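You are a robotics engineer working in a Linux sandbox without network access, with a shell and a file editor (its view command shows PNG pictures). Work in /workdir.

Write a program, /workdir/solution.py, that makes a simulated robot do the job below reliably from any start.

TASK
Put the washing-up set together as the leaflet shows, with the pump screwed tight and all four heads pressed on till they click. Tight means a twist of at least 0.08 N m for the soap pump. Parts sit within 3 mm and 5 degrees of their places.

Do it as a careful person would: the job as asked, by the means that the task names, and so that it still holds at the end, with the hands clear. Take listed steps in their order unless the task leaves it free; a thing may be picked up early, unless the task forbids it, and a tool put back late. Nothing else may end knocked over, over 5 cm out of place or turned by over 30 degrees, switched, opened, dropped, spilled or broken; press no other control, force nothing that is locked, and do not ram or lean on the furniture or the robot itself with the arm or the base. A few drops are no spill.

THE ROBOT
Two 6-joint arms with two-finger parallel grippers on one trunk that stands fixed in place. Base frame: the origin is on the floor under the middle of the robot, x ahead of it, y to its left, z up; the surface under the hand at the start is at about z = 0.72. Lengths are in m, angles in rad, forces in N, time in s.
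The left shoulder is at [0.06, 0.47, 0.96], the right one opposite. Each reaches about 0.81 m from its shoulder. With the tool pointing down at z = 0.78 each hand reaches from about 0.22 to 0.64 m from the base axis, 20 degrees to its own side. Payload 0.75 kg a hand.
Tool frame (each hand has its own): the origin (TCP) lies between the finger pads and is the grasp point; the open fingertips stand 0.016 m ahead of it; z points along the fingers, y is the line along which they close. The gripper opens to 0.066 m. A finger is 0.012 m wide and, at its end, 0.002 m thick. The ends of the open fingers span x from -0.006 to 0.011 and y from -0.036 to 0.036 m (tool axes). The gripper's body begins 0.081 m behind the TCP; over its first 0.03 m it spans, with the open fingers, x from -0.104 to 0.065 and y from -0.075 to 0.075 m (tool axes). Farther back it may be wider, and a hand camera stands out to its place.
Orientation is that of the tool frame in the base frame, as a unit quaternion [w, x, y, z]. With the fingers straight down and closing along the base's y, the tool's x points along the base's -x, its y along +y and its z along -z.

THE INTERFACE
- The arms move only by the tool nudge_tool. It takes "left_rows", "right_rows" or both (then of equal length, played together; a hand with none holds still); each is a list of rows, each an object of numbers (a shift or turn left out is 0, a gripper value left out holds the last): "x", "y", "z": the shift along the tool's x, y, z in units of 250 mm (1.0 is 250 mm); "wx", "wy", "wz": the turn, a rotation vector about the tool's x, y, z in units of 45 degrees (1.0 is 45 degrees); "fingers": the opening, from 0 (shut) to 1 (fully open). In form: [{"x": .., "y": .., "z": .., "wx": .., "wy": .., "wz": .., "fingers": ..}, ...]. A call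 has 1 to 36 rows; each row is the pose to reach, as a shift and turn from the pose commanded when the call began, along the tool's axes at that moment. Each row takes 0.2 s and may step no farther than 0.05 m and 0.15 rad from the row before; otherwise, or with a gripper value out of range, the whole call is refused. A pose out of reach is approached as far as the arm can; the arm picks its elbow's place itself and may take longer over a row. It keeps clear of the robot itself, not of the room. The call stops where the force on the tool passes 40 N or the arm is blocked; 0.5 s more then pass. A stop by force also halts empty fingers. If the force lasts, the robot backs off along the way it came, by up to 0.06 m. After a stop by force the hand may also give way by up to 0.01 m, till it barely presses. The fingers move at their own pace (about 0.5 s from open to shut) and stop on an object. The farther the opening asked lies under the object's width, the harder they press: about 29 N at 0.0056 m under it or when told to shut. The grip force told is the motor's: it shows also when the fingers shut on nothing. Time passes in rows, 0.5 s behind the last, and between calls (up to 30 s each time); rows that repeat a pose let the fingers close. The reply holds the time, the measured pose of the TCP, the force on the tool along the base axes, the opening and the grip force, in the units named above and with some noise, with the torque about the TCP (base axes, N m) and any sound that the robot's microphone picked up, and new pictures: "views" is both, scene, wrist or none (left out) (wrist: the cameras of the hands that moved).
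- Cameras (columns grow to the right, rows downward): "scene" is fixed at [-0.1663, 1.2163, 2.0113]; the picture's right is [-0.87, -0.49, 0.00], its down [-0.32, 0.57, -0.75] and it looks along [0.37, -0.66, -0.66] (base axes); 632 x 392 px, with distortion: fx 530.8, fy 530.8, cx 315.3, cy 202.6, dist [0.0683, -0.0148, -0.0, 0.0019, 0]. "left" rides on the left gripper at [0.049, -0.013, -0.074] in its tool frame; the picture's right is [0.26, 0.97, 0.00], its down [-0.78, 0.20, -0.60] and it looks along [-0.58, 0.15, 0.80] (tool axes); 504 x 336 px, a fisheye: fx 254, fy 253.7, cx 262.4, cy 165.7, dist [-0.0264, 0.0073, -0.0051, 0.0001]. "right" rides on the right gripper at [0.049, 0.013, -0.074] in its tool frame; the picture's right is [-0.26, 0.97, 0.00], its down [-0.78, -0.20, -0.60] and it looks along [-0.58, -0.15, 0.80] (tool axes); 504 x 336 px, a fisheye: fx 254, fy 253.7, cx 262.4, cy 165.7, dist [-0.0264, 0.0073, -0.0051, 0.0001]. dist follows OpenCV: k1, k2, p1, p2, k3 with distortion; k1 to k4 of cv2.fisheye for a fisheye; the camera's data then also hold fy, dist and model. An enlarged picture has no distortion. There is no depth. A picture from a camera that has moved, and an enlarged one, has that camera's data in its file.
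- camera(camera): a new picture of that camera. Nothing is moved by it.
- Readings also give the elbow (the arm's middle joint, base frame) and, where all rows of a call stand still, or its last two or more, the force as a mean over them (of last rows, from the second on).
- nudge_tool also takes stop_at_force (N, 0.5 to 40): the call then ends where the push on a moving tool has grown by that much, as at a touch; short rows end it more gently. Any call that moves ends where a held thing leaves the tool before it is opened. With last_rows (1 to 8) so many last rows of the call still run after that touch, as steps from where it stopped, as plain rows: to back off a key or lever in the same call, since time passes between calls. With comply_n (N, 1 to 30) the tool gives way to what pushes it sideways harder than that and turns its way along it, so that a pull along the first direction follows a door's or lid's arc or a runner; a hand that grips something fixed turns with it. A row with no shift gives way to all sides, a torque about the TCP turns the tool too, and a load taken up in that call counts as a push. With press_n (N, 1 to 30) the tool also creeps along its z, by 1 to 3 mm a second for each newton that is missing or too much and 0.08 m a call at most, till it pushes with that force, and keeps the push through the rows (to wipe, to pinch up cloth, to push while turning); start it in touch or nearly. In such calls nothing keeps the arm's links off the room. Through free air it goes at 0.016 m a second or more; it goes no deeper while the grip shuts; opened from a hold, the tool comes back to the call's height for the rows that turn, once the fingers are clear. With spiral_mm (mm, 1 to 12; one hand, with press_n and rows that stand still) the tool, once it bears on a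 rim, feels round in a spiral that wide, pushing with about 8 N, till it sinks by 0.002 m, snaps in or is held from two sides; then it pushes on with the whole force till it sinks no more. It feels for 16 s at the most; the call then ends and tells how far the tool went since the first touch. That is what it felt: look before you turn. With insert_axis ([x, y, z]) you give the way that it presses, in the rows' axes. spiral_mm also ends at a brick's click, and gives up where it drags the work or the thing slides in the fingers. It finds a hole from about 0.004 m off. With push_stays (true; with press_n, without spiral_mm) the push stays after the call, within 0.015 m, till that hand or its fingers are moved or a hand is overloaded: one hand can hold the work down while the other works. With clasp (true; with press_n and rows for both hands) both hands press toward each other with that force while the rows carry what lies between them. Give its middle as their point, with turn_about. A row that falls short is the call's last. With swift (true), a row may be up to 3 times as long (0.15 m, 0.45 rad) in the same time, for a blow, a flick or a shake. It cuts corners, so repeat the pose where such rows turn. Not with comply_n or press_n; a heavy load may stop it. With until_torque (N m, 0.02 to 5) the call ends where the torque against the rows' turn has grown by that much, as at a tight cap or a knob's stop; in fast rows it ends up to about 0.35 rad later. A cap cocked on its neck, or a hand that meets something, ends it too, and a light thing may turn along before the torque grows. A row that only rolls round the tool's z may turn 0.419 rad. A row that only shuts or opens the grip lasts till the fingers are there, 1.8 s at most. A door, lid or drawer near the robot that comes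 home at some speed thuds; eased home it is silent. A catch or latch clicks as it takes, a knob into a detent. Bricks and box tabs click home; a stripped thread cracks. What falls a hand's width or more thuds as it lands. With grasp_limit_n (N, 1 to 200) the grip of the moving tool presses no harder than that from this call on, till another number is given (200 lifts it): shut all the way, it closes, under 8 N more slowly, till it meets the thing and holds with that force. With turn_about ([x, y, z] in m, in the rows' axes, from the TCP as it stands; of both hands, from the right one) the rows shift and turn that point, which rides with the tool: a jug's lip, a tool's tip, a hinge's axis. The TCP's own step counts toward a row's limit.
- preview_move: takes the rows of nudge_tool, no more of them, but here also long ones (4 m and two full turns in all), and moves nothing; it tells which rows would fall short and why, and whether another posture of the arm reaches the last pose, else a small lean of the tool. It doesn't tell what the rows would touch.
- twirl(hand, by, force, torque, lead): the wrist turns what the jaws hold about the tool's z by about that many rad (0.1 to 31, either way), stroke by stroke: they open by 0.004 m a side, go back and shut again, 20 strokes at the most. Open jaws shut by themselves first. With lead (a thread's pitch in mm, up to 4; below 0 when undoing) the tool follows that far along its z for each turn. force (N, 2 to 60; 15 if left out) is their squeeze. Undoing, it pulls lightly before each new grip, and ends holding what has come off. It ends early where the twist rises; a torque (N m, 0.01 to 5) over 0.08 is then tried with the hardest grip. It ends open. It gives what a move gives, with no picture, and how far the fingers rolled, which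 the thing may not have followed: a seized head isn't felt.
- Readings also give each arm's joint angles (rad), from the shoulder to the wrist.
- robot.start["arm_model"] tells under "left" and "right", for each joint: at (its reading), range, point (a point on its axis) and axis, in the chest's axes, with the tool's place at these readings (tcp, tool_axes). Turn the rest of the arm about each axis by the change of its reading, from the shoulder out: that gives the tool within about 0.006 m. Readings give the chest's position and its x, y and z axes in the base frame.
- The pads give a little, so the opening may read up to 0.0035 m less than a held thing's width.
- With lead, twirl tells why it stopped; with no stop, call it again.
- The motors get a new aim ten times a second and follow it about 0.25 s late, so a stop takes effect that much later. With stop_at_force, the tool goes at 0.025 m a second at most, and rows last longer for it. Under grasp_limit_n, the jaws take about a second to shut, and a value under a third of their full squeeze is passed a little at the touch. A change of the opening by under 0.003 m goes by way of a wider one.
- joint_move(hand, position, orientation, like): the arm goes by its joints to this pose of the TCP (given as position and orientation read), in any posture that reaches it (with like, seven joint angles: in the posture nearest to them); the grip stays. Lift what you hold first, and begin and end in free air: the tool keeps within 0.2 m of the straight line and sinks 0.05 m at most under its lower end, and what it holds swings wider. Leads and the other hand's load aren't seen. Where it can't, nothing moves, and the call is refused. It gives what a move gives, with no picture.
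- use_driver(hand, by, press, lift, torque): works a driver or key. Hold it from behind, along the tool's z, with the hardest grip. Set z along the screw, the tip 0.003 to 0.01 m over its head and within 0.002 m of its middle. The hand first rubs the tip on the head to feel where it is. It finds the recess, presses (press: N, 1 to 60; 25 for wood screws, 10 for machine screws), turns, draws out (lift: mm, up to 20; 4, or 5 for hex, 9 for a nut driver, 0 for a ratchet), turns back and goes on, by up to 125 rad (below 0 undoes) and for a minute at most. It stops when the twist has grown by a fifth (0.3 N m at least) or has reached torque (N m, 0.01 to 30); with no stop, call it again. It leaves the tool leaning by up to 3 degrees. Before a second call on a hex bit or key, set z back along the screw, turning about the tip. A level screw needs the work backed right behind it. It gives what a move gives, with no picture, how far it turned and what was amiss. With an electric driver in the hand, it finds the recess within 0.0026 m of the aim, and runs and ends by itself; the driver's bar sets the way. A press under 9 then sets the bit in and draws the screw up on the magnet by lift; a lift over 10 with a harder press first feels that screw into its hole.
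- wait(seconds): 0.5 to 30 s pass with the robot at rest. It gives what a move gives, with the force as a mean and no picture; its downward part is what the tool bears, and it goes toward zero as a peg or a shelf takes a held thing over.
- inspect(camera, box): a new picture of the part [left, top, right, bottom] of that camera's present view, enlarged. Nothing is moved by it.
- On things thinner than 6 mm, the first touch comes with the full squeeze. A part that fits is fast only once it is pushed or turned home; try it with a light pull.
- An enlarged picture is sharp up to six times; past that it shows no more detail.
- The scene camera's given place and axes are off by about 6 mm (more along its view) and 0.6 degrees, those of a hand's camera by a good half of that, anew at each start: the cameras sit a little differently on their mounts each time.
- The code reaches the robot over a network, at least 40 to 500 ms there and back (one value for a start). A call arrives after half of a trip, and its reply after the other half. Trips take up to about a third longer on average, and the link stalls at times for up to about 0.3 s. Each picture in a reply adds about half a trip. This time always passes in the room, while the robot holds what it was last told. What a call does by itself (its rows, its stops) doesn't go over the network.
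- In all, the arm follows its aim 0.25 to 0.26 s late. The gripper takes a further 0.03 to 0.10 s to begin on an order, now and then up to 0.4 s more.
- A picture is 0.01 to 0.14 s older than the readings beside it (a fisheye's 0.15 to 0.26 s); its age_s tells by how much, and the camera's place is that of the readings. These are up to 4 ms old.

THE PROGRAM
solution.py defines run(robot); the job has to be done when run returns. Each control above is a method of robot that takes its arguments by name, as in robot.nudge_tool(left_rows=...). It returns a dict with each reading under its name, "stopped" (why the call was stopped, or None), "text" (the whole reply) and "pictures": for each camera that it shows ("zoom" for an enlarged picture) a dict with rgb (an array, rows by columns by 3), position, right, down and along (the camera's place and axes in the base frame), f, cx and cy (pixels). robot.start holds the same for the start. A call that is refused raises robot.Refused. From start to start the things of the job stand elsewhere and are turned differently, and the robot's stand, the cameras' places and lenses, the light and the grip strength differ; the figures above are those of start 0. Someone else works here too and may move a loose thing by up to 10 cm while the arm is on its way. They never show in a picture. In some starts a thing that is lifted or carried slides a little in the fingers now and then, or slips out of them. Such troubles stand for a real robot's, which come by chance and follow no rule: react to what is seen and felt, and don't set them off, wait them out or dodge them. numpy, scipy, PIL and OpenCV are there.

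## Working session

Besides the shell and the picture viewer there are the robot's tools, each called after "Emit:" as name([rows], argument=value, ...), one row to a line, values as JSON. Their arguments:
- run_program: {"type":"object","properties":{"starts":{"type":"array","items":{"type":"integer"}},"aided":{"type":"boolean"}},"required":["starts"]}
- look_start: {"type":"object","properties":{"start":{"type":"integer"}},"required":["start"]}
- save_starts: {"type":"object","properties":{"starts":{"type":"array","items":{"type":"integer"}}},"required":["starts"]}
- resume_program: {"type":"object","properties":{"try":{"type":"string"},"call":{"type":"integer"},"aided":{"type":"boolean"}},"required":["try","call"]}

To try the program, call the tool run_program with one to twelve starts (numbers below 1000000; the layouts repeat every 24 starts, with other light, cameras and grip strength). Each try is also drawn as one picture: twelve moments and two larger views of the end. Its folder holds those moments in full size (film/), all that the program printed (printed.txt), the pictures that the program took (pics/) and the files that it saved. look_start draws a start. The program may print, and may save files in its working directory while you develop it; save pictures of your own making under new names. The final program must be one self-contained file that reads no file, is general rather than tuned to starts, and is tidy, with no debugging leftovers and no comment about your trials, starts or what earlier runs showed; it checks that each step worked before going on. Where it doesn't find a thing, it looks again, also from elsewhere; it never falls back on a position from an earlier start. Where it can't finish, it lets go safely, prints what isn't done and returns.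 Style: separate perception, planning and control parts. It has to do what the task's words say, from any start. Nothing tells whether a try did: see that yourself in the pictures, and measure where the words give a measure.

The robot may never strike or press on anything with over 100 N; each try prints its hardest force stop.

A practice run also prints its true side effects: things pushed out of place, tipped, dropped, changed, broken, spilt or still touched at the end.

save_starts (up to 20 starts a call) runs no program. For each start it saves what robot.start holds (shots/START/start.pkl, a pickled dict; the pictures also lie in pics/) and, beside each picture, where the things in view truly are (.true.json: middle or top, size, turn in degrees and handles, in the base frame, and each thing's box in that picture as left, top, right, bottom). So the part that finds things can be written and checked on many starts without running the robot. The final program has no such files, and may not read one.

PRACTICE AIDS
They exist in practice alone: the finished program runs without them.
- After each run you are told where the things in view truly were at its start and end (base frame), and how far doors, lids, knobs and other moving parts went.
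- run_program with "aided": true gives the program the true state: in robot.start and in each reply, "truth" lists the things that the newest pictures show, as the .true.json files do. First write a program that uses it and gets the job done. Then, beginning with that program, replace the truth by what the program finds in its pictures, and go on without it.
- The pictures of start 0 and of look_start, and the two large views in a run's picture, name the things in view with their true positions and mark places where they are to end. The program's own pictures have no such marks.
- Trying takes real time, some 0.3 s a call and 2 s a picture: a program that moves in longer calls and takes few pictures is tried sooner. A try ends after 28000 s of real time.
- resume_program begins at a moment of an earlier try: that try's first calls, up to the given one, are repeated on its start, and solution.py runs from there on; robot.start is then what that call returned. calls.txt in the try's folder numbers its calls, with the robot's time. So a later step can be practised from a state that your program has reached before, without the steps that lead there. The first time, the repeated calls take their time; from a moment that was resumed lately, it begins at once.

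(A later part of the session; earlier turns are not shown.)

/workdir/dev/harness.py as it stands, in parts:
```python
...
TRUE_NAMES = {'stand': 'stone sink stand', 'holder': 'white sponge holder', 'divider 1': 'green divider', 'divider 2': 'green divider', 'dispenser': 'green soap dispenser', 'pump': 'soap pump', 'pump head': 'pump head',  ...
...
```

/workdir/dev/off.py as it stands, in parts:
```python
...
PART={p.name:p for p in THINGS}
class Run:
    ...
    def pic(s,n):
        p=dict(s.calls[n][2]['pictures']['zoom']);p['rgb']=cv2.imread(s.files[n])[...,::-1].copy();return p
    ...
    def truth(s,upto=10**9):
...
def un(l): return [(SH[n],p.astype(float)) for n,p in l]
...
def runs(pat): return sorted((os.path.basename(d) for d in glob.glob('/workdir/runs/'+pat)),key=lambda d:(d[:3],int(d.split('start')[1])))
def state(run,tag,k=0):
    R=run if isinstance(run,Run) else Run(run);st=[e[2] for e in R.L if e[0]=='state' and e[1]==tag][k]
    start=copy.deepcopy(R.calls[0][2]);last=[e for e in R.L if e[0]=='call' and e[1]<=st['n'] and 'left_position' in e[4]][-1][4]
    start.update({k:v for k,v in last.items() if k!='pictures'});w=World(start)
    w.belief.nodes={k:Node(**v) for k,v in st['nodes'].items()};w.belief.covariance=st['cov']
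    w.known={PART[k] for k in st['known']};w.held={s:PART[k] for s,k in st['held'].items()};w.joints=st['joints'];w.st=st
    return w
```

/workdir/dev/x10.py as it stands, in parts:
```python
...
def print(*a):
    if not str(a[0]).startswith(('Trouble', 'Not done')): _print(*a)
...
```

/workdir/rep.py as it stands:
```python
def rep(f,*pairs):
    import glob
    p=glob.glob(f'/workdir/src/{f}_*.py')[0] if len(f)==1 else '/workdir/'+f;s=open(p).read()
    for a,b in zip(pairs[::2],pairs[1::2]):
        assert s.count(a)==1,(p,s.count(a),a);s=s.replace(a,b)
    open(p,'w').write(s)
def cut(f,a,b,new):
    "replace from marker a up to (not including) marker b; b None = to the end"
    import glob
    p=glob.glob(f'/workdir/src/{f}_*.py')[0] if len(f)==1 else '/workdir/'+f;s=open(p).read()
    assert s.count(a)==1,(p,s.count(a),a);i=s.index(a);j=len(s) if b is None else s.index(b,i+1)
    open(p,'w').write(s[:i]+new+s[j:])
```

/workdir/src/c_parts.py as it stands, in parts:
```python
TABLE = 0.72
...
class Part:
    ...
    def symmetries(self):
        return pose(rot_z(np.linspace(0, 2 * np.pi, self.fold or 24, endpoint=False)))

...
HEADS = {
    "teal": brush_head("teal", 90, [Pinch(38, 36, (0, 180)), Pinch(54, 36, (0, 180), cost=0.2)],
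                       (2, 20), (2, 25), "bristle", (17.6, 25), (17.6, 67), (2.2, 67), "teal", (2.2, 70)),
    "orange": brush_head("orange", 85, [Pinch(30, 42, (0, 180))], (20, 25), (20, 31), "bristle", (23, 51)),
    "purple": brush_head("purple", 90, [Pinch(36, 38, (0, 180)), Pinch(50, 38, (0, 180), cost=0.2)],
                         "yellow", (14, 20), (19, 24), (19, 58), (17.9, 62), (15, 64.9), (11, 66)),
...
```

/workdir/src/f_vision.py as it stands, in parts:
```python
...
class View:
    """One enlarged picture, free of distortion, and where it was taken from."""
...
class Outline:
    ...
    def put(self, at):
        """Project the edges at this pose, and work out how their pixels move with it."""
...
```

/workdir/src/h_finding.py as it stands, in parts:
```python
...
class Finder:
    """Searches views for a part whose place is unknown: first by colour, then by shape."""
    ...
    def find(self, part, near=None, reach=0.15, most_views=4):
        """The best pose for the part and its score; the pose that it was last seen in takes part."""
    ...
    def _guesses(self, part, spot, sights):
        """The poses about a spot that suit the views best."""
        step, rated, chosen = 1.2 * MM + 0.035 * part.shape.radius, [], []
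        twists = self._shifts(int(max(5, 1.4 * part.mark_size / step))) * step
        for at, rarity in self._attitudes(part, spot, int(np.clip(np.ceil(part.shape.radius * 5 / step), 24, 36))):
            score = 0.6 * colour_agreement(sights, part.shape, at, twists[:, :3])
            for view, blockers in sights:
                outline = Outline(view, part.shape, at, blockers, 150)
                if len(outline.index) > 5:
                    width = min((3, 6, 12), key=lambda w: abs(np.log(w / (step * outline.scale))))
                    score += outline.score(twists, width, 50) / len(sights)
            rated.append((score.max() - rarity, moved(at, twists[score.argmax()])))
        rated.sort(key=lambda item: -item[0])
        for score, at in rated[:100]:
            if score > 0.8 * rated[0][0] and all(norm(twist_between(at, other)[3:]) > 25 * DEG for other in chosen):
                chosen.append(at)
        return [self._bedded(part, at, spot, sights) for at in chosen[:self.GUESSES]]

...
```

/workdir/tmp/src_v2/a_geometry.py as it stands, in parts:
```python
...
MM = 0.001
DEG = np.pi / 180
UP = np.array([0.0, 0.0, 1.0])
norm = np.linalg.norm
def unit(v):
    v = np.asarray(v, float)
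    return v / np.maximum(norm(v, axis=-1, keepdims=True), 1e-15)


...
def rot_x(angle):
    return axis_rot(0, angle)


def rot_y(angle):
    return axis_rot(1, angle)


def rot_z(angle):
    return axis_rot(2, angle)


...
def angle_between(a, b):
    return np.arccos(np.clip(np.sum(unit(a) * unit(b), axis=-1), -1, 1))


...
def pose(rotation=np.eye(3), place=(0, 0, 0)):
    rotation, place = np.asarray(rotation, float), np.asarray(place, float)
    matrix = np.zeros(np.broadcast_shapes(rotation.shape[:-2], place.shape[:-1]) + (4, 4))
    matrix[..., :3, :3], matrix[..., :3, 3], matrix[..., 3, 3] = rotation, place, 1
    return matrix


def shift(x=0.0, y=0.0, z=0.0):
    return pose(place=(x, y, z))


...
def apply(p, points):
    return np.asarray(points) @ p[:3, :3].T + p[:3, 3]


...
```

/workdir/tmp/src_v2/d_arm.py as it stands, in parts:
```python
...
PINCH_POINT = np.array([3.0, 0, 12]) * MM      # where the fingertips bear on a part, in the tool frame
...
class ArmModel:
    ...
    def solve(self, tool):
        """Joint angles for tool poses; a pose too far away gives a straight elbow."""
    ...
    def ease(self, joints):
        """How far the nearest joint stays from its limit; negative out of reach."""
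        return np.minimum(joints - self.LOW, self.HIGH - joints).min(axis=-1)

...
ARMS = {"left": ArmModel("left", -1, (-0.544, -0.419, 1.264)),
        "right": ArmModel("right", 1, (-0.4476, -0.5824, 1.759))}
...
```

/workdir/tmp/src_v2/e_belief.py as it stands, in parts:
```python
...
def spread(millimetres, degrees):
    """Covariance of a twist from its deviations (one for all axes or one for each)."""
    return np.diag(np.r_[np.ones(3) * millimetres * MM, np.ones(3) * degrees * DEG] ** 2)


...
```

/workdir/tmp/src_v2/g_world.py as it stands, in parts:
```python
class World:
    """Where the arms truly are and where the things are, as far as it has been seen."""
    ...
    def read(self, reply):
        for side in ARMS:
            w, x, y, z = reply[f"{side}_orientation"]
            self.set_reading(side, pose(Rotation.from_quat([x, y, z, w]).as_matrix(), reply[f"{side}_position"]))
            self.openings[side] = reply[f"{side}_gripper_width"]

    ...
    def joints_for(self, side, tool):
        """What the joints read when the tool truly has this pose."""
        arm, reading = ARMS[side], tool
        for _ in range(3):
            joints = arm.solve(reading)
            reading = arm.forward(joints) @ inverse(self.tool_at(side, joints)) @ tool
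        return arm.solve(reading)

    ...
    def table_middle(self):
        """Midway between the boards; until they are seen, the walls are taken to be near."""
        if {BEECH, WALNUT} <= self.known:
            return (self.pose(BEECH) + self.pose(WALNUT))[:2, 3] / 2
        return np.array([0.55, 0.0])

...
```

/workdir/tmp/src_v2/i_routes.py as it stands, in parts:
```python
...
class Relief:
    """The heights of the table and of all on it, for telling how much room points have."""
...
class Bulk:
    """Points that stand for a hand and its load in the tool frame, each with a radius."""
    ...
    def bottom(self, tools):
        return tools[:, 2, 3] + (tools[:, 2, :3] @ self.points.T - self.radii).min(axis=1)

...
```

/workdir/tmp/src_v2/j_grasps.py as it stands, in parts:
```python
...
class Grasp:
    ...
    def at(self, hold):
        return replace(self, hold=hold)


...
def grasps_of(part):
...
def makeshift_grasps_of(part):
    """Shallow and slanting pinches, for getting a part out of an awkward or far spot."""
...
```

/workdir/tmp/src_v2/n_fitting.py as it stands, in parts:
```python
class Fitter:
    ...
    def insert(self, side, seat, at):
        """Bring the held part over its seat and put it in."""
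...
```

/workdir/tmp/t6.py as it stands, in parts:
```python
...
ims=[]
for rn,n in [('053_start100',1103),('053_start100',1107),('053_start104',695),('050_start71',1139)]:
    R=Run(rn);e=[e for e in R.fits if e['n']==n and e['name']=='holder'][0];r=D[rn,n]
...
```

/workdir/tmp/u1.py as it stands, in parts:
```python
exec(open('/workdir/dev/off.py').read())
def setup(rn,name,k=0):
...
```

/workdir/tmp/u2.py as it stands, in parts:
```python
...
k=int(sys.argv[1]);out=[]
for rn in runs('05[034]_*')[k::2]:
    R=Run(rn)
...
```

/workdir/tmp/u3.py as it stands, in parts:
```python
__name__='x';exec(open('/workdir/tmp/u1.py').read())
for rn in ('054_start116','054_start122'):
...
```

```bash
cd /workdir && grep -n "def plan_drag" -B12 -A42 src/j_grasps.py | cut -d- -f2-; grep -n "def drag" -A32 src/m_hands.py | cut -d- -f2-; ./n.sh 054_start124 943 970 'see' 140; python dev/g2.py 4 0.9 054_start124:941,943,977,1026
```

```text
    points = apply(at, part.spots[0])
    tops = points[(part.spots[1] @ at[2, :3] > 0.7) & (relief.heights(points) < points[:, 2] + 3 * MM)][::2]
    facings = [rot_z(heading_from(side, at[:3, 3])) @ rot_y(np.pi - pitch * DEG) @ rot_z(roll * DEG)
               for pitch in (10, 25, 40, 48) for roll in range(-120, 121, 60)]
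    touches = (pose(place=tops)[:, None] @ pose(np.array(facings)) @ shift(*-FINGERTIP)).reshape(-1, 4, 4)
    off_middle = np.repeat(norm((tops - world.middle(part))[:, :2], axis=1), len(facings))
    costs = 60 * off_middle + 0.3 * posture_cost(side, ARMS[side].solve(touches))
    costs[Bulk(side, 0).room(relief, shift(z=10 * MM) @ touches) <= 0] = np.inf
    best = np.argsort(costs)[:min(40, np.isfinite(costs).sum())]
    return touches[best], costs[best]


243:def plan_drag(world, part):
    """How best to draw a part by its top to where it can be gripped."""
    relief, drags = Relief(world, [part]), []
    ways, way_costs = drag_ways(world, relief, part)
    for side in ARMS if len(ways) else ():
        for touch, cost in zip(*drag_touches(world, side, part)):
            tools = pose(place=ways[:, None] * np.linspace(0, 1, 5)[:, None] + 10 * MM * UP) @ touch
            costs = cost + way_costs + 0.2 * posture_cost(side, world.joints_for(side, tools)).max(axis=1)
            costs[Bulk(side, 0).room(relief, tools).min(axis=1) < 4 * MM] = np.inf
            drags.append(Drag(costs.min(), side, touch, ways[costs.argmin()]))
    return cheapest(drags)


def stand_way(world, goal):
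    """The stand's poses on a straight slide to a place."""
    at = world.pose(STAND)
    return [shift(*share * (goal - at[:2, 3])) @ at for share in np.linspace(0, 1, 8)]


def in_stands_way(world, goal, things, margin):
    way = stand_way(world, goal)
    found = []
    for part in things:
        if part in world.known:
            points = apply(world.pose(part), part.shape.edge_points[::5])
            distances = [STAND.distance_beside(at, points).min() for at in way]
            if min(distances) < min(margin, distances[0] - 1 * MM) or distances[0] == 0 and part in LOOSE:
                found.append(part)
    return found


def stand_cost(world, place):
    """How awkward the work would be with the stand at a place."""
    at = pose(world.pose(STAND)[:3, :3], (*place, TABLE))
    seats = np.array([(-39, -27, 0), (28, -27, 0), (47.5, -27, 0), (-65, 45, 0), (65, 45, 0)]) * MM
    left, right = (norm((apply(at, seats) - arm.shoulder)[:, :2], axis=1) for arm in ARMS.values())
    either = np.minimum(left, right)
    reaches = np.array([left[:2].max(), right[:2].max(), left[3:].max(), right[3:].max(), either[:3].max()])
    return np.sum((np.maximum(reaches - (0.535, 0.6, 0.63, 0.59, 0.555), 0) / (0.03, 0.03, 0.03, 0.03, 0.015)) ** 2)


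def plan_stand(world):
    """Where to slide the stand so that both arms reach all its seats."""
145:    def drag(self, part, drag):
        """Bear on a part with the shut fingertips and draw it along, bearing on it anew after each stretch."""
        world, motion, side = self.world, self.motion, drag.side
        hold = inverse(world.pose(part)) @ drag.touch
        motion.park(OTHER[side])
        motion.travel({side: shift(z=40 * MM) @ drag.touch}, FULL_OPENING)
        self._confirm(side, part)
        motion.grip(side, 0)
        track = Track(side, world.pose(part) @ hold, UP, FINGERTIP)
        if motion.advance(track, 15 * MM, 12 * MM):
            motion.centre(track, 12 * MM, 2 * MM, 3)
            world.put(part, shift(*drag.way / 2) @ world.pose(part), spread(4, 4))
            for stretch in [shift(*drag.way / 4)] * 4:
                motion.advance(track, -25 * MM, 3 * MM)
                motion.line(side, stretch @ motion.wanted(side), 5 * MM)
                track.home = stretch @ track.home
        motion.relax(side)
        motion.rise(side, 50 * MM)

    def hand_over(self, giver, step):
        world, part = self.world, self.world.held[giver]
        self.motion.park(step.side)
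        self.motion.travel({giver: step.at @ self.grasp_of(giver).hold})
        self.check_hold(giver)
        self.reach(step.side, part, step.grasp, 30 * MM)
        self.close(step.side, part)
        del world.held[giver]
        self.let_go(giver, run_out=30 * MM)
        self.motion.park(giver)
        self.check_hold(step.side)

    def let_go(self, side, run_out=0.0):
        """Open the fingers a little and draw them off the part."""
[943] FIND teal head 2 0.51 [743 -353 738] tilt 90 yaw 101 true-err [4. -0. -0.] tilt 90 yaw 102.0
[943] PLAN teal head exact none
[943] PLAN teal head aside none
[943] PLAN teal head aside none
[943] DRAG teal head right 3.31 [0. -70. 0.] 48.0 [([0.772, -0.344, 0.738], 90)]
[946] grip right 0.0 -> 0.0 25.0
[947] line r miss [-0.34 -5.39 -2.96] [-0.1 0.4 -0.1] z 798.1 F [-19.3, -3.0, 4.2]
[948] line r miss [-0.58 -2.13 -1.37] [-0.1 0.4 -0.3] z 787.49 F [-6.4, -0.4, 3.3]
[949] line r miss [1.66 -0.58 1.88] [0. -0.4 0.2] z 781.43 F [-17.7, -2.3, 4.5]
[949] lower to 15.0 h 13.1 lat [1.68 -0.57 0.]
[950] line r miss [0.42 0.13 0.35] [0.1 -0.3 0.1] z 778.05 F [-19.0, -2.8, 3.9]
[951] line r miss [-1.47 0.05 -0.92] [-0.1 0.4 -0.1] z 775.87 F [-3.5, 0.8, 4.4]
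[952] line r miss [0.18 0.61 -0.96] [-0.1 0. -0.1] z 773.45 F [-0.2, 0.0, 2.9]
[953] line r miss [-0.57 1.17 -2.76] [0. 0.3 -0.1] z 773.18 F [-18.2, -1.9, 6.9]
[954] line r miss [-1.39 1.03 -5.48] [0.1 0.2 0.1] z 773.42 F [-16.3, -2.0, 7.2]
[954] CAUGHT to -25.0 h 5.19 lat [-1.4 1.03 0.]
[955] line r miss [0.21 0.49 -3.18] [-0.2 -0.1 0.5] z 771.14 F [17.7, 2.8, -5.7]
[956] line r miss [2.52 -0.63 2.11] [0.1 -0.5 0.2] z 766.1 F [21.1, 2.4, -7.4]
[957] line r miss [0.55 -1.04 -0.62] [0. -0. 0.3] z 763.64 F [-18.2, -2.8, 5.7]
[958] line r miss [-0.11 -2.43 0.26] [-0.2 -0.1 -0.3] z 760.38 F [-16.6, -1.2, 5.9]
[959] line r miss [-0.68 -0.26 -0.28] [-0.2 0.1 0.1] z 757.63 F [0.2, 1.0, 2.9]
[960] line r miss [-0.08 0.48 -1.68] [0. -0. -0.] z 756.34 F [1.1, -0.2, 4.3]
[961] line r miss [0.22 0.72 -0.48] [0.3 -0.1 -0.1] z 752.65 F [-9.4, -1.5, 4.3]
[962] line r miss [0.86 -0.11 1.24] [-0. -0.3 -0.2] z 748.42 F [-18.6, -1.7, 6.5]
[963] line r miss [-0.16 1.88 -0.65] [0.1 -0.1 0.5] z 746.04 F [-17.1, -1.2, 5.4]
[964] line r miss [-0.35 0.18 -0.16] [-0.2 0.2 0.] z 743.39 F [-17.5, -0.9, 5.8]
[964] lower to -25.0 h -24.83 lat [-0.36 0.17 0.]
[965] line r miss [-0.49 -1.8 2.72] [-0.1 -0.2 -0.3] z 740.69 F [19.5, 1.8, -9.0]
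[965] lower to -25.0 h -27.56 lat [-0.84 -1.64 0.]
[966] line r miss [-0.39 -4.01 3.3] [-0. 0.2 -0.4] z 740.11 F [23.4, 0.5, -10.9]
[966] lower to -25.0 h -28.08 lat [-0.8 -3.85 0.]
[967] line r miss [0.95 0.08 4.33] [0. -0.2 -0.2] z 739.17 F [20.3, -1.1, -10.5]
[968] line r miss [-0.11 0.35 2.17] [0. -0.1 0.] z 762.02 F [18.8, -1.0, -10.1]
[969] line r miss [0.17 0.62 1.43] [0.1 -0.1 0.1] z 787.76 F [19.6, -1.1, -8.6]
[969] DRAGGED [([0.767, -0.322, 0.738], 90)]
[969] TROUBLE the teal head could not be gripped where it lay
[970] STATE stand cpu 246 real 1890
```

View /workdir/tmp/a.png

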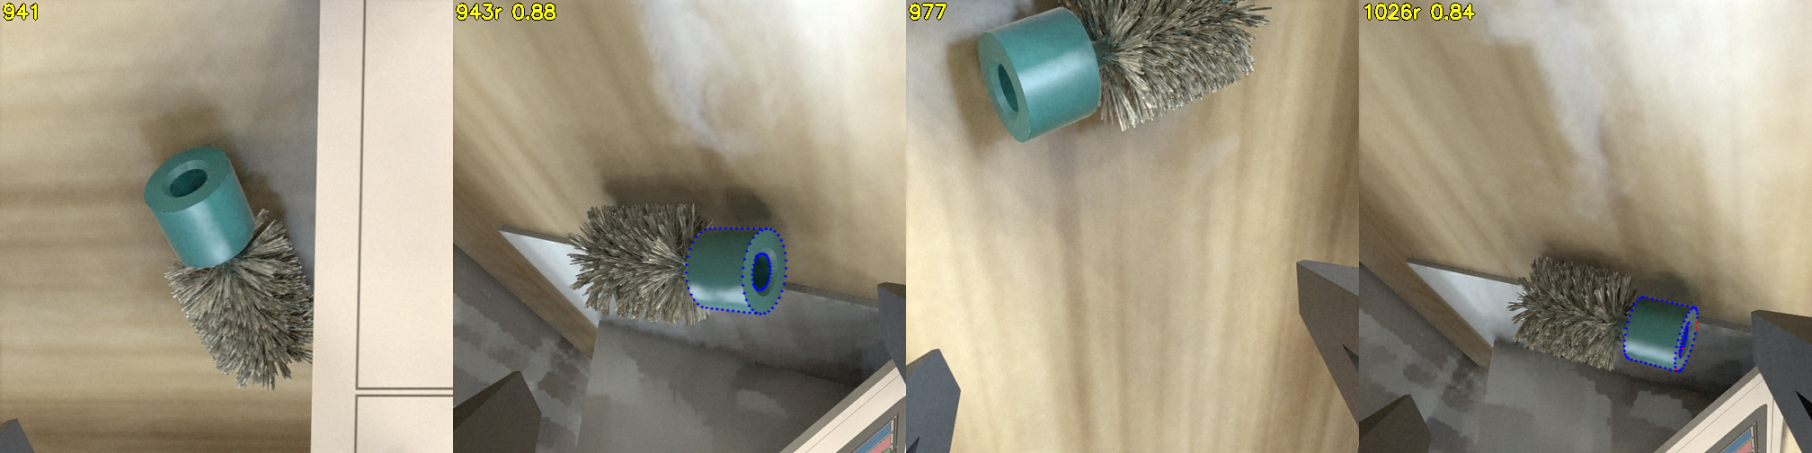

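```bash
cd /workdir && sed -n 1,150p src/j_grasps.py; grep -n "def posture_cost" -A14 src/*.py | cut -d- -f3-; grep -n "LEAFLET_" src/*.py | cut -c1-160
```

```text
@dataclass
class Grasp:
    hold: np.ndarray        # the tool's pose in the part's frame
    width: float
    back: float             # how far the tool has to back off to be clear of the part
    cost: float
    firm: bool
    sink: float = 0.0
    spare: float = 14 * MM  # by how much the fingers open wider than the part

    @property
    def opening(self):
        return min(self.width + self.spare, FULL_OPENING)

    @property
    def parting(self):
        return min(self.width + 8 * MM, FULL_OPENING)

    def at(self, hold):
        return replace(self, hold=hold)


@lru_cache(None)
def grasps_of(part):
    grasps = []
    for pinch in part.pinches:
        place = np.array([pinch.x, pinch.y, pinch.height]) * MM
        between = pose(rot_z(pinch.turn * DEG) @ rot_x(pinch.slope * DEG), place)
        for angle, roll in itertools.product(range(pinch.angles[0], pinch.angles[1] + 1, 10), (0, np.pi)):
            hold = between @ pose(rot_y(np.pi + angle * DEG) @ rot_z(roll)) @ shift(*-PINCH_POINT)
            points = apply(inverse(hold), part.spots[0])
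            near = (np.abs(points[:, 0]) < 20 * MM) & (np.abs(points[:, 1]) < 40 * MM)
            grasps.append(Grasp(hold, pinch.width * MM, 38 * MM - points[near, 2].min(), pinch.cost, pinch.firm,
                                pinch.sink * MM))
    return grasps


@lru_cache(None)
def makeshift_grasps_of(part):
    """Shallow and slanting pinches, for getting a part out of an awkward or far spot."""
    grasps = []
    for grasp, slant in itertools.product(grasps_of(part), (0, -12, 12, -28, 28)):
        hold = grasp.hold @ shift(*PINCH_POINT) @ pose(rot_x(slant * DEG)) @ shift(*-PINCH_POINT - 2 * MM * UP)
        x, y, z = apply(inverse(hold), part.spots[0]).T
        passed = np.abs(y[(np.abs(x - PINCH_POINT[0]) < 6 * MM) & (np.abs(y) < 45 * MM) & (z < 16 * MM)])
        spare = max(2 * passed.max(initial=0) - grasp.width, 0) + 8 * MM
        if grasp.width + spare < FULL_OPENING + 8 * MM:
            grasps.append(replace(grasp, hold=hold, cost=grasp.cost + 1 + abs(slant) / 15, firm=False, spare=spare))
    return grasps


def posture_cost(side, joints):
    """Stretched elbows, straight wrists and joints near their ends work badly."""
    ease, q = ARMS[side].ease(joints), np.moveaxis(joints, -1, 0)
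    shortfalls = (1.1 - q[2]) / 0.55, (0.6 - q[4]) / 0.4, (0.25 - ease) / 0.3
    cost = sum(np.maximum(s, 0) ** 2 for s in shortfalls) + 0.05 * q[3] ** 2 + 0.03 * q[5] ** 2
    return np.where(ease > 0.04, cost, np.inf)


@lru_cache(None)
def hand_cloud(side, millimetres):
    shapes = ARMS[side].hand_shapes(np.eye(4), millimetres * MM)
    return [apply(at, shape.scatter(500)[0]) for shape, at in shapes]


def room_between_hands(giver, given, taken):
    """The room to spare with both hands on the part, coming and going along their own axes."""
    relative = inverse(given.hold) @ taken.hold
    spare = min(norm(apply(relative, PINCH_POINT) - PINCH_POINT) - 15 * MM, (0.12 - relative[2, 2]) * 40 * MM, 4 * MM)
    if spare > 0:
        shut, opened = (hand_cloud(giver, round(opening / MM)) for opening in (given.width, given.opening))
        tree = cKDTree(np.vstack(shut + opened))
        for opening, back in ((taken.width, 0), (taken.opening, 0), (taken.opening, 15 * MM)):
            for points, room in zip(hand_cloud(OTHER[giver], round(opening / MM)), (7 * MM, 7 * MM, 30 * MM)):
                gaps = tree.query(apply(relative @ shift(z=-back), points), distance_upper_bound=room + spare)[0]
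                spare = min(spare, gaps.min() - room)
                if spare <= 0:
                    return spare
    return spare


MEETING_POSES = pose(Rotation.random(900, random_state=0).as_matrix(),
                     np.tile([(0.38, 0, 1.02), (0.36, 0.1, 1.02), (0.36, -0.1, 1.02)], (300, 1)))


@dataclass
class Step:
    """A planned move of one hand, with the cost of it and of all that follows."""
    cost: float = np.inf
    side: str = None
    grasp: Grasp = None
    at: np.ndarray = None   # the part's pose


def cheapest(steps):
    return min([Step(), *steps], key=lambda step: step.cost)


class GraspPlanner:
    """Finds how to bring a part to one of its goal poses: in one hand, or passed to the other."""

    PASSING, REVERSING = 1.3, 2.0
    LIFT = 40 * MM

    def __init__(self, world, part, goals, rise, exact=True, grasps=grasps_of, goal_costs=(0,)):
        self.world, self.part, self.rise, self.exact, self.grasps = world, part, rise, exact, grasps(part)
        self.relief = (SpoutRelief if PUMP_HEAD in world.riders(part) else Relief)(world, [part])
        self.goals = (np.reshape(goals, (-1, 1, 4, 4)) @ part.symmetries).reshape(-1, 4, 4)
        self.goal_costs = np.repeat(goal_costs, len(part.symmetries))

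    def _best(self, side, grasp, poses, rise, opening, tilt_cost=0.8, extra=0.0):
        """The best of a part's poses for having it in this grasp there, coming from above or going up."""
        tools, extra, bulk = poses @ grasp.hold, np.broadcast_to(extra, len(poses)), Bulk(side, opening)
        possible = (tools[:, 2, 2] < 0.05) & (bulk.bottom(tools) > TABLE + 1 * MM)
        cost = np.where(possible, extra + posture_cost(side, ARMS[side].solve(tools)), np.inf)
        some = np.argsort(cost)[:min(14, np.isfinite(cost).sum())]
        if not len(some):
            return Step()
        tools = tools[some]
        ways = np.stack([tools, tools @ shift(z=-grasp.back / 2), tools @ shift(z=-grasp.back), shift(z=rise) @ tools])
        room = bulk.room(self.relief, ways[:3]).min(axis=0)
        sight = np.linspace(ARMS[side].mount[:3, 3], PINCH_POINT, 8)[:5]
        blind = self.relief.room(spread_points(tools, sight)).min(axis=1) < 3 * MM
        cost = (extra[some] + np.array([1, 0.01, 0.2, 0.3]) @ posture_cost(side, self.world.joints_for(side, ways))
                + np.where(room > 1 * MM, 2.5 * np.exp(-room / (3.5 * MM)), np.inf)
                + tilt_cost * (1 + tools[:, 2, 2]) + 0.6 * blind)
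        return Step(cost.min(), side, grasp, poses[some[cost.argmin()]])

    def placing(self, side, grasp):
        if self.exact and not grasp.firm:
            return Step()
        tilt_cost = 2.5 if self.exact else 0.8
        return self._best(side, grasp, self.goals, self.rise, grasp.parting, tilt_cost, self.goal_costs)

    @cached_property
    def placings(self):
        return {side: [self.placing(side, grasp) for grasp in self.grasps] for side in ARMS}

    def passing(self, giver, given, worst=np.inf):
        """How and where the other hand best takes the part over."""
        taker, best = OTHER[giver], Step(worst)
        symmetries = self.part.symmetries if self.part.fold else self.part.symmetries[::3]
        tools = MEETING_POSES
        own = 0.5 * posture_cost(giver, ARMS[giver].solve(tools))
        tools, own = tools[own < 0.4], own[own < 0.4]
        placings = [step for step in self.placings[taker] if step.side]
        for placing in sorted(placings, key=lambda step: step.cost + step.grasp.cost):
            onward = self.PASSING + placing.cost + placing.grasp.cost
src/j_grasps.py:54:def posture_cost(side, joints):
    """Stretched elbows, straight wrists and joints near their ends work badly."""
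    ease, q = ARMS[side].ease(joints), np.moveaxis(joints, -1, 0)
    shortfalls = (1.1 - q[2]) / 0.55, (0.6 - q[4]) / 0.4, (0.25 - ease) / 0.3
    cost = sum(np.maximum(s, 0) ** 2 for s in shortfalls) + 0.05 * q[3] ** 2 + 0.03 * q[5] ** 2
    return np.where(ease > 0.04, cost, np.inf)


@lru_cache(None)
def hand_cloud(side, millimetres):
    shapes = ARMS[side].hand_shapes(np.eye(4), millimetres * MM)
    return [apply(at, shape.scatter(500)[0]) for shape, at in shapes]


def room_between_hands(giver, given, taken):
src/c_parts.py:9:LEAFLET_FOOT, LEAFLET_HALF_WIDTH, LEAFLET_SLOPE = 0.132, 0.215, 1.6
src/g_world.py:75:        by_leaflet = (x > LEAFLET_FOOT + 8 * MM - margin) & (np.abs(y) < LEAFLET_HALF_WIDTH + margin)
src/i_routes.py:22:        heights[:, np.abs(y) < LEAFLET_HALF_WIDTH] += np.clip(LEAFLET_SLOPE * (x - LEAFLET_FOOT), 0, 0.28)[:, None]
```

```bash
cd /workdir && sed -n 165,228p src/j_grasps.py; sed -n 1,30p src/i_routes.py | grep -v '^$'; grep -n "def ease" -A8 src/d_arm.py | cut -d- -f2-; cat > tmp/u4.py <<'E'
exec(open('/workdir/dev/off.py').read())
for rn,n in (('054_start124',943),('054_start124',1026),('053_start100',959)):
    R=Run(rn);w=state(R,'teal head');part=HEADS['teal']
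    e=[e for e in R.fits if e['n']==n and e['name']=='teal head'][0];w.put(part,e['after'],spread(1,1))
    print(rn,w.pose(part)[:3,3]/MM,w.table_middle()/MM)
    rel=Relief(w,[part]);side='right';rows=[]
    for g in grasps_of(part)+makeshift_grasps_of(part):
        tools=w.pose(part)@part.symmetries@g.hold;b=Bulk(side,g.opening)
        ok=(tools[:,2,2]<.05)&(b.bottom(tools)>TABLE+MM)
        for T in tools[ok]:
            ways=np.stack([T,T@shift(z=-g.back/2),T@shift(z=-g.back),shift(z=.04)@T])
            room=b.room(rel,ways[:3]).min()
            if room>-2*MM:
                q=w.joints_for(side,ways);rows.append((ARMS[side].ease(q).min(),ARMS[side].ease(ARMS[side].solve(T)),room/MM,angle_between(T[:3,2],-UP)/DEG,apply(g.hold,PINCH_POINT)[2]/MM,g.cost,*q[0][[2,4]]))
    rows=np.array(rows);print(rows[np.argsort(-rows[:,0])[:6]])
E
python tmp/u4.py
```

```text
        cost = cost + 0.3 * (1 + given.hold[:3, 2] @ taken.hold[:3, 2]) + sum(
            0.25 * posture_cost(side, ARMS[side].solve(at @ shift(z=-back))) for side, at, back in stations)
        for k in np.argsort(cost)[:8]:
            at_ease = all(Bulk(side, FULL_OPENING).room(self.relief, at) > 25 * MM
                          and ARMS[side].ease(self.world.joints_for(side, at)) > 0.1
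                          for side, at in ((giver, tools[k]), (taker, others[k])))
            if at_ease and room_between_arms(self.world, giver, tools[k], others[k], -11) > 0:
                return Step(cost[k], taker, taken, poses[k])
        return Step()

    def drawing(self, way):
        """How best to take hold of the part for drawing it along a way, and the pose to which it then gets.

        A grasp far from its middle would swing it round, and is only good for a first stretch.
        """
        picks = [self._best(side, grasp, self.goals, 0, grasp.opening) for side in ARMS for grasp in self.grasps]
        halts, short_by, steps = np.array(way[2:]), np.linspace(1, 0, len(way) - 2), []
        for pick in (pick for pick in picks if pick.cost < np.inf):
            extra = 8 * (np.sqrt(short_by) + pick.grasp.cost * (1 - short_by))
            end = self._best(pick.side, pick.grasp, halts, 0, pick.grasp.opening, extra=extra)
            steps.append(replace(end, cost=pick.grasp.cost + pick.cost + end.cost))
        return cheapest(steps)

    def picking(self, lift=LIFT, may_pass=True):
        """How best to take the part from where it lies; of a reversible part either end may be taken for the top."""
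        poses, extra = self.world.pose(self.part) @ self.part.symmetries, 0.0
        if self.part.reversible:
            poses = np.concatenate([poses, self.part.turned_over(poses, 180)])
            extra = self.REVERSING * (poses[:, 2, 2] < -0.5)
        picks = [(self._best(side, grasp, poses, lift, grasp.opening, extra=extra), placing)
                 for side in ARMS for grasp, placing in zip(self.grasps, self.placings[side])]
        picks = sorted(((pick.cost + pick.grasp.cost, pick, placing) for pick, placing in picks if pick.cost < np.inf),
                       key=lambda item: item[0])
        best = cheapest(Step(cost + placing.cost, pick.side, pick.grasp, pick.at) for cost, pick, placing in picks)
        for cost, pick, _ in picks[:24] if may_pass else ():
            passing = self.passing(pick.side, pick.grasp, best.cost - cost)
            best = cheapest([best, Step(cost + passing.cost, pick.side, pick.grasp, pick.at)])
        return best


@dataclass
class Drag:
    """A planned stroke of the shut fingertips that draws a part over the table."""
    cost: float
    side: str
    touch: np.ndarray       # the tool's pose when it bears on the part
    way: np.ndarray


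def drag_ways(world, relief, part):
    """The level ways that are open to a part, and how awkward the place at the end of each is."""
    ways = 0.07 * rot_z(np.arange(0, 360, 15) * DEG)[:, 0]
    points = apply(world.pose(part), part.spots[0]) + 4 * MM * UP
    swept = points + ways[:, None, None] * np.linspace(0, 1, 8)[:, None, None]
    buried = (relief.heights(swept) > swept[..., 2]).sum(axis=2)
    scraping, ends = buried.max(axis=1) - buried[:, 0], swept[:, -1]
    distances = np.min([norm((ends.mean(axis=1) - arm.shoulder)[:, :2], axis=1) for arm in ARMS.values()], axis=0)
    room = relief.room(ends * [1, 1, 0] + UP * points[:, 2].min(), beside_only=True).min(axis=1).clip(0)
    costs = 15 * np.abs(distances - 0.42) - 40 * room + 0.3 * scraping
    good = (scraping < 12) & world.on_table(ends.mean(axis=1), 0.05)
    return ways[good], costs[good]


def drag_touches(world, side, part):
# ======================================================================================
# Planning: free room, routes, viewpoints and grasps
# ======================================================================================
class Relief:
    """The heights of the table and of all on it, for telling how much room points have."""
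    CELL = 2 * MM
    CORNER = np.array([0.0, -0.9])
    CELLS = (520, 860)
    RADII = np.array([0, 2, 4, 8, 12, 20, 30, 44]) * MM
    def __init__(self, world, without=(), lowest=TABLE):
        heights = np.full(self.CELLS, TABLE, np.float32)
        x, y = (self.CORNER[k] + self.CELL * np.arange(self.CELLS[k]) for k in (0, 1))
        heights[x < BASE_FRONT] = BASE_TOP
        for arm in ARMS.values():
            heights[np.hypot(x[:, None] - arm.shoulder[0], y - arm.shoulder[1]) < 0.1] = arm.shoulder[2] + 0.08
        x, y = x - world.table_middle()[0], y - world.table_middle()[1]
        heights[:, np.abs(y) < LEAFLET_HALF_WIDTH] += np.clip(LEAFLET_SLOPE * (x - LEAFLET_FOOT), 0, 0.28)[:, None]
        heights[x > TABLE_BACK] = heights[:, y < -TABLE_HALF_WIDTH] = TABLE + 1
        carried = {part for held in world.held.values() for part in (held, *world.riders(held))}
        for part in world.known - set(without) - carried:
            points = apply(world.pose(part), part.cloud)
            np.maximum.at(heights, self.cells(points), points[:, 2].astype(np.float32))
        heights = np.maximum(heights, np.float32(lowest))
        sizes = np.round(2 * self.RADII / self.CELL).astype(int) + 1
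        discs = [cv2.getStructuringElement(cv2.MORPH_ELLIPSE, (size, size)) for size in sizes]
74:    def ease(self, joints):
        """How far the nearest joint stays from its limit; negative out of reach."""
        return np.minimum(joints - self.LOW, self.HIGH - joints).min(axis=-1)

    def hand_shapes(self, tool, opening):
        return [(FINGERS[s], tool @ shift(y=s * opening / 2)) for s in (-1, 1)] + [(self.body, tool)]


ARMS = {"left": ArmModel("left", -1, (-0.544, -0.419, 1.264)),
054_start124 [ 742.55 -352.4   736.78] [ 552.02 -105.54]
[[ 0.09  0.09 -0.01 51.66  8.47  1.2   1.06  0.31]
 [ 0.08  0.08 -0.72 51.66 10.    0.2   1.05  0.31]
 [ 0.08  0.08  0.   42.85  8.65  3.07  0.95  0.38]
 [ 0.07  0.08  0.28 49.6   8.5   2.    1.05  0.29]
 [ 0.04  0.04  0.24 53.8   8.5   2.    0.99  0.48]
 [ 0.04  0.03  7.46 42.33  8.71  1.2   0.85  0.54]]
054_start124 [ 738.87 -318.96  738.31] [ 552.02 -105.54]Traceback (most recent call last):
  File "/workdir/tmp/u4.py", line 15, in <module>
    rows=np.array(rows);print(rows[np.argsort(-rows[:,0])[:6]])
                                               ~~~~^^^^^
IndexError: too many indices for array: array is 1-dimensional, but 2 were indexed
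```

```bash
cd /workdir && grep -n "LOW\b.*=\|HIGH\b.*=" src/d_arm.py; grep -n "def symmetries" -A4 src/c_parts.py | cut -d- -f2-; grep -n "class Bulk" -A32 src/i_routes.py | cut -d- -f2-; cat > tmp/u4.py <<'E'
exec(open('/workdir/dev/off.py').read())
for rn,n in (('054_start124',943),('053_start100',959)):
    R=Run(rn);w=state(R,'teal head');part=HEADS['teal']
    e=[e for e in R.fits if e['n']==n and e['name']=='teal head'][0];w.put(part,e['after'],spread(1,1))
    print(rn,w.pose(part)[:3,3]/MM,w.table_middle()/MM)
    rel=Relief(w,[part]);side='right';rows=[]
    for g0 in grasps_of(part):
      if apply(g0.hold,PINCH_POINT)[2]>.02: continue
      for sl,pi,tw_ in itertools.product((0,-12,12),(0,5),(0,-15,15)):
        g=g0.at(g0.hold @ shift(*PINCH_POINT) @ pose(rot_y(pi*DEG)@rot_x(sl * DEG)@rot_z(tw_*DEG)) @ shift(*-PINCH_POINT - 2 * MM * UP));g.spare=.01
        tools=w.pose(part)@part.symmetries@g.hold;b=Bulk(side,g.opening)
        ok=(tools[:,2,2]<.05)&(b.bottom(tools)>TABLE+MM)&(ARMS[side].ease(ARMS[side].solve(tools))>0)
        for T in tools[ok]:
            ways=np.stack([T,T@shift(z=-g.back/2),T@shift(z=-g.back),shift(z=.04)@T])
            room=b.room(rel,ways[:3]).min()
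            if room>1*MM:
                q=w.joints_for(side,ways);rows.append((ARMS[side].ease(q).min(),room/MM,angle_between(T[:3,2],-UP)/DEG,sl,pi,tw_,*q[0]))
    rows=np.array(rows);print(rows[np.argsort(-rows[:,0])[:10]])
E
python tmp/u4.py
```

```text
27:    LOW = np.array([-2.0, -0.33, 0.38, -2.7, 0.2, -2.95])
28:    HIGH = np.array([2.4, 1.2, 3.0, 2.7, 2.15, 2.95])
76:        return np.minimum(joints - self.LOW, self.HIGH - joints).min(axis=-1)
113:    def symmetries(self):
        return pose(rot_z(np.linspace(0, 2 * np.pi, self.fold or 24, endpoint=False)))

    @cached_property
    def cloud(self):
78:class Bulk:
    """Points that stand for a hand and its load in the tool frame, each with a radius."""

    def __init__(self, side, opening, load=np.zeros((0, 3))):
        groups = ((finger_points(opening), 0), (ARMS[side].body_points, 10 * MM), (load, 2 * MM))
        self.points = np.vstack([points for points, _ in groups])
        self.radii = np.concatenate([np.full(len(points), radius) for points, radius in groups])

    @classmethod
    def of(cls, world, side):
        if side not in world.held:
            return cls(side, FULL_OPENING)
        part = world.held[side]
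        return cls(side, world.openings[side], apply(inverse(world.tool(side)) @ world.pose(part), part.spots[0][::3]))

    def bottom(self, tools):
        return tools[:, 2, 3] + (tools[:, 2, :3] @ self.points.T - self.radii).min(axis=1)

    def room(self, relief, tools):
        return (relief.room(spread_points(tools, self.points)) - self.radii).min(axis=-1)


HAND_BALLS = np.array([(2, 0, 0, 42), (3, 0, -45, 58), (3, 55, -80, 30), (3, -55, -80, 30), (48, 0, -86, 30),
                       (-78, 0, -107, 45), (0, 0, -125, 50), (0, 0, -195, 55)]) * MM


def arm_balls(world, side, tools):
    """Centres and radii of balls that cover the load, the hand and the forearm at each tool pose."""
    arm, balls = ARMS[side], HAND_BALLS
    if side in world.held:
        part = world.held[side]
        balls = np.vstack([np.r_[apply(inverse(world.tool(side)), world.middle(part)), part.shape.radius], balls])
    waist, upper = arm.steps(arm.solve(tools))[:2]
054_start124 [ 742.55 -352.4   736.78] [ 552.02 -105.54]
[[  0.07   6.38  46.96   0.     5.     0.     0.07   1.13   0.97   0.88   0.4   -0.75]
 [  0.07   4.    46.96   0.     5.    15.     0.07   1.13   0.97   0.88   0.4   -0.49]
 [  0.07   4.    45.38  12.     5.   -15.     0.08   1.13   0.95   0.76   0.41  -0.72]
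 [  0.07   4.    45.38  12.     5.     0.     0.08   1.13   0.95   0.77   0.42  -0.46]
 [  0.07   2.77  45.38  12.     5.    15.     0.08   1.13   0.95   0.77   0.42  -0.2 ]
 [  0.07   1.98  49.6   12.     0.   -15.     0.09   1.1    1.05   1.04   0.29  -0.97]
 [  0.06   5.96  46.29 -12.     5.    15.     0.06   1.14   0.94   0.86   0.45  -0.66]
 [  0.05   2.    42.33   0.     0.    15.     0.07   1.15   0.89   0.69   0.52   2.84]
 [  0.04   4.    42.33   0.     0.   -15.     0.07   1.16   0.85   0.66   0.54  -0.79]
 [  0.04   7.2   42.33   0.     0.     0.     0.07   1.16   0.85   0.66   0.54  -0.53]]
053_start100 [ 742.6  -348.99  737.22] [ 552.29 -103.81]
[[  0.09   3.14  51.18   0.     0.     0.     0.08   1.11   1.06   1.2    0.3   -1.07]
 [  0.09   3.8   51.18   0.     0.    15.     0.08   1.11   1.06   1.2    0.3   -0.81]
 [  0.09   1.3   55.44 -12.     5.    15.     0.06   1.11   1.09   1.57   0.34  -1.4 ]
 [  0.08   5.1   50.61 -12.     0.    15.     0.06   1.12   1.02   1.15   0.37  -0.96]
 [  0.08   1.4   46.49   0.     5.   -15.     0.08   1.12   0.96   0.84   0.4   -0.97]
 [  0.07   4.    46.49   0.     5.     0.     0.07   1.13   0.96   0.84   0.4   -0.71]
 [  0.07   4.    46.49   0.     5.    15.     0.07   1.13   0.96   0.84   0.41  -0.45]
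 [  0.07   4.    44.9   12.     5.   -15.     0.08   1.13   0.94   0.73   0.42  -0.67]
 [  0.07   4.    44.9   12.     5.     0.     0.08   1.13   0.94   0.73   0.42  -0.41]
 [  0.07   2.34  56.64  12.     5.   -15.     0.04   1.13   1.07   1.59   0.4   -1.31]]
```

```bash
cd /workdir && cat > tmp/e4.py <<'E'
import sys;sys.path.insert(0,'/workdir');sys.path.insert(0,'/workdir/dev');sys.path.insert(0,'/workdir/tmp')
from rep import *
rep('h','''        """The poses about a spot that suit the views best."""
        step, rated, chosen = 1.2 * MM + 0.035 * part.shape.radius, [], []
''','''        """The poses about a spot that suit the views best; a standing brush may show no outline, and always counts."""
        step, rated = 1.2 * MM + 0.035 * part.shape.radius, []
''','''        rated.sort(key=lambda item: -item[0])
        for score''','''        rated.sort(key=lambda item: -item[0])
        chosen = [at for _, at in rated if at[2, 2] > 0.999 and "bristle" in part.telling_colours][:1]
        for score''')
rep('j','''    for grasp, slant in itertools.product(grasps_of(part), (0, -12, 12, -28, 28)):
        hold = grasp.hold @ shift(*PINCH_POINT) @ pose(rot_x(slant * DEG)) @ shift(*-PINCH_POINT - 2 * MM * UP)
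''','''    for grasp, lean, slant in itertools.product(grasps_of(part), (0, 5), (0, -12, 12, -28, 28)):
        askew = pose(rot_y(lean * DEG) @ rot_x(slant * DEG), PINCH_POINT)
        hold = grasp.hold @ askew @ shift(*-PINCH_POINT - 2 * MM * UP)
''','''    costs = 15 * np.abs(distances - 0.42) - 40 * room + 0.3 * scraping
''','''    rolling = 0 if part.fold else 1 - np.abs(unit(ways) @ world.pose(part)[:3, 2])
    costs = 15 * np.abs(distances - 0.42) - 40 * room + 0.3 * scraping + 3 * rolling
''')
E
python tmp/e4.py; awk 'length>120' src/*.py; cat > tmp/u5.py <<'E'
__name__='x';exec(open('/workdir/tmp/u1.py').read())
k=int(sys.argv[1])
for rn in runs('05[034]_*')[::-1][k::2]:
    R=Run(rn);o=[];E=[e for e in R.L if e[0]=='find']
    e=[e for e in E if e[2]=='teal head'][0];w=World(R.calls[0][2])
    for nm,P in e[5]: w.put(PART[nm],P.astype(float),spread(1,1))
    V=[View(R.pic(n),P,un(h)) for n,P,h in e[4]];F=Finder(w,V)
    def er(part,at,n): return -1 if at is None else norm(apply(at,part.shape.middle)-R.truth(n)[TRUE_NAMES[part.name]][0]['centre'])/MM
    for c in ('orange','teal'):
        at,s=F.find(HEADS[c]);old=[x for x in E if x[2]==c+' head'][0]
        if s>.28: w.put(HEADS[c],at,spread(1,1))
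        o.append(f"{c[0]} {old[3][1]:.2f}>{s:.2f} e{er(HEADS[c],at,e[1]):.0f}")
    for c in ('orange','teal'):
      for e in [x for x in E if x[2]==c+' head' and len(x[4])==2][:1]:
        w=World(R.calls[0][2])
        for nm,P in e[5]: w.put(PART[nm],P.astype(float),spread(1,1))
        V=[View(R.pic(n),P,un(h)) for n,P,h in e[4]];old=[x for x in E if x[2]==c+' head'][0][3][0];w.put(HEADS[c],old,spread(4,4))
        at,s=Finder(w,V).find(HEADS[c],apply(old,HEADS[c].mark),.04)
        o.append(f"2{c[0]} {e[3][1]:.2f}>{s:.2f} e{er(HEADS[c],e[3][0],e[1]):.0f}>{er(HEADS[c],at,e[1]):.0f}")
    print(rn,' | '.join(o),flush=True)
E
time (python tmp/u5.py 0 & python tmp/u5.py 1; wait)
```

```text
054_start124 o 0.77>0.77 e4 | t 0.78>0.78 e5 | 2t 0.51>0.51 e6>6
054_start121 o 0.76>0.76 e7 | t 0.75>0.75 e9 | 2o 0.69>0.69 e8>8 | 2t 0.54>0.54 e10>10
054_start122 o 0.35>0.68 e2 | t 0.31>0.42 e15 | 2o 0.26>0.21 e354>363 | 2t 0.21>0.22 e363>352
054_start119 o 0.76>0.76 e6 | t 0.64>0.64 e5 | 2o 0.68>0.68 e5>5 | 2t 0.63>0.63 e5>5
054_start120 o 0.61>0.61 e4 | t 0.67>0.67 e3 | 2o 0.59>0.59 e3>3 | 2t 0.63>0.63 e2>2
054_start117 o 0.80>0.80 e2 | t 0.76>0.76 e2 | 2o 0.74>0.74 e2>2 | 2t 0.67>0.67 e2>2
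054_start118 o 0.79>0.79 e3 | t 0.72>0.72 e3 | 2o 0.80>0.80 e4>4 | 2t 0.27>0.27 e79>79
054_start115 o 0.79>0.79 e9 | t 0.69>0.69 e7 | 2o 0.35>0.35 e97>97 | 2t 0.65>0.65 e8>8
054_start113 o 0.69>0.69 e14 | t 0.75>0.75 e15 | 2o 0.63>0.63 e14>14 | 2t 0.70>0.70 e14>14
053_start111 o 0.82>0.82 e5 | t 0.73>0.73 e4 | 2o 0.80>0.80 e4>4 | 2t 0.63>0.63 e3>3
054_start116 o 0.44>0.76 e5 | t 0.43>0.38 e15 | 2o 0.26>0.24 e298>294 | 2t 0.38>0.13 e227>227
053_start109 o 0.79>0.79 e9 | t 0.72>0.72 e10 | 2o 0.78>0.78 e8>8 | 2t 0.68>0.68 e9>9
054_start114 o 0.80>0.80 e8 | t 0.71>0.71 e9 | 2o 0.73>0.73 e8>8 | 2t 0.63>0.63 e8>8
053_start107 o 0.76>0.76 e3 | t 0.70>0.70 e4 | 2o 0.74>0.74 e4>4 | 2t 0.67>0.67 e5>5
054_start112 o 0.62>0.62 e2 | t 0.58>0.58 e2 | 2o 0.73>0.73 e1>1 | 2t 0.59>0.59 e1>1
053_start105 o 0.78>0.78 e3 | t 0.75>0.75 e3 | 2o 0.71>0.71 e5>5 | 2t 0.64>0.64 e7>7
053_start110 o 0.78>0.78 e3 | t 0.72>0.72 e2 | 2o 0.79>0.79 e3>3 | 2t 0.66>0.66 e2>2
053_start103 o 0.80>0.80 e5 | t 0.71>0.71 e8 | 2o 0.78>0.78 e5>5 | 2t 0.66>0.66 e8>8
053_start101 o 0.70>0.70 e5 | t 0.68>0.68 e5 | 2o 0.78>0.78 e7>7 | 2t 0.26>0.26 e64>64
053_start108 o 0.77>0.77 e13 | t 0.69>0.69 e14 | 2o 0.49>0.49 e11>11 | 2t 0.63>0.63 e13>13
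053_start106 o 0.77>0.77 e6 | t 0.66>0.66 e4 | 2o 0.73>0.73 e6>6 | 2t 0.62>0.62 e4>4
050_start99 o 0.68>0.68 e2 | t 0.70>0.70 e2 | 2o 0.74>0.74 e4>4 | 2t 0.63>0.63 e3>3
050_start97 o 0.74>0.74 e6 | t 0.70>0.70 e8 | 2o 0.74>0.74 e8>8 | 2t 0.59>0.59 e10>10
053_start104 o 0.77>0.77 e12 | t 0.69>0.69 e9 | 2o 0.50>0.50 e9>9 | 2t 0.60>0.60 e8>8
053_start102 o 0.77>0.77 e4 | t 0.74>0.74 e3 | 2o 0.78>0.78 e4>4 | 2t 0.70>0.70 e3>3
050_start71 o 0.76>0.76 e6 | t 0.72>0.72 e5 | 2o 0.78>0.78 e5>5 | 2t 0.29>0.29 e90>90
053_start100 o 0.80>0.81 e3 | t 0.67>0.67 e3 | 2o 0.80>0.80 e5>5 | 2t 0.68>0.68 e6>6
050_start69 o 0.72>0.72 e3 | t 0.67>0.67 e2 | 2o 0.56>0.56 e0>0 | 2t 0.54>0.54 e2>2
050_start47 o 0.75>0.75 e6 | t 0.73>0.73 e5 | 2o 0.76>0.76 e6>6 | 2t 0.67>0.67 e5>5
050_start98 o 0.51>0.51 e2 | t 0.68>0.68 e2 | 2o 0.56>0.56 e2>2 | 2t 0.66>0.66 e2>2
050_start45 o 0.77>0.77 e2 | t 0.73>0.73 e2 | 2o 0.66>0.66 e2>2 | 2t 0.62>0.62 e2>2
050_start96 o 0.78>0.78 e3 | t 0.71>0.71 e3 | 2o 0.74>0.74 e3>3 | 2t 0.53>0.53 e2>2
050_start70 o 0.80>0.80 e4 | t 0.69>0.68 e3 | 2o 0.79>0.79 e5>5 | 2t 0.70>0.70 e5>5
050_start68 o 0.73>0.73 e5 | t 0.59>0.59 e4 | 2o 0.62>0.62 e6>6 | 2t 0.68>0.68 e5>5
050_start46 o 0.81>0.81 e3 | t 0.67>0.67 e2 | 2o 0.71>0.71 e5>5 | 2t 0.53>0.53 e5>5
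050_start44 o 0.71>0.71 e5 | t 0.59>0.59 e5 | 2o 0.65>0.65 e5>5 | 2t 0.59>0.59 e5>5
real	1m52.327s
user	3m16.912s
sys	0m1.119s
```

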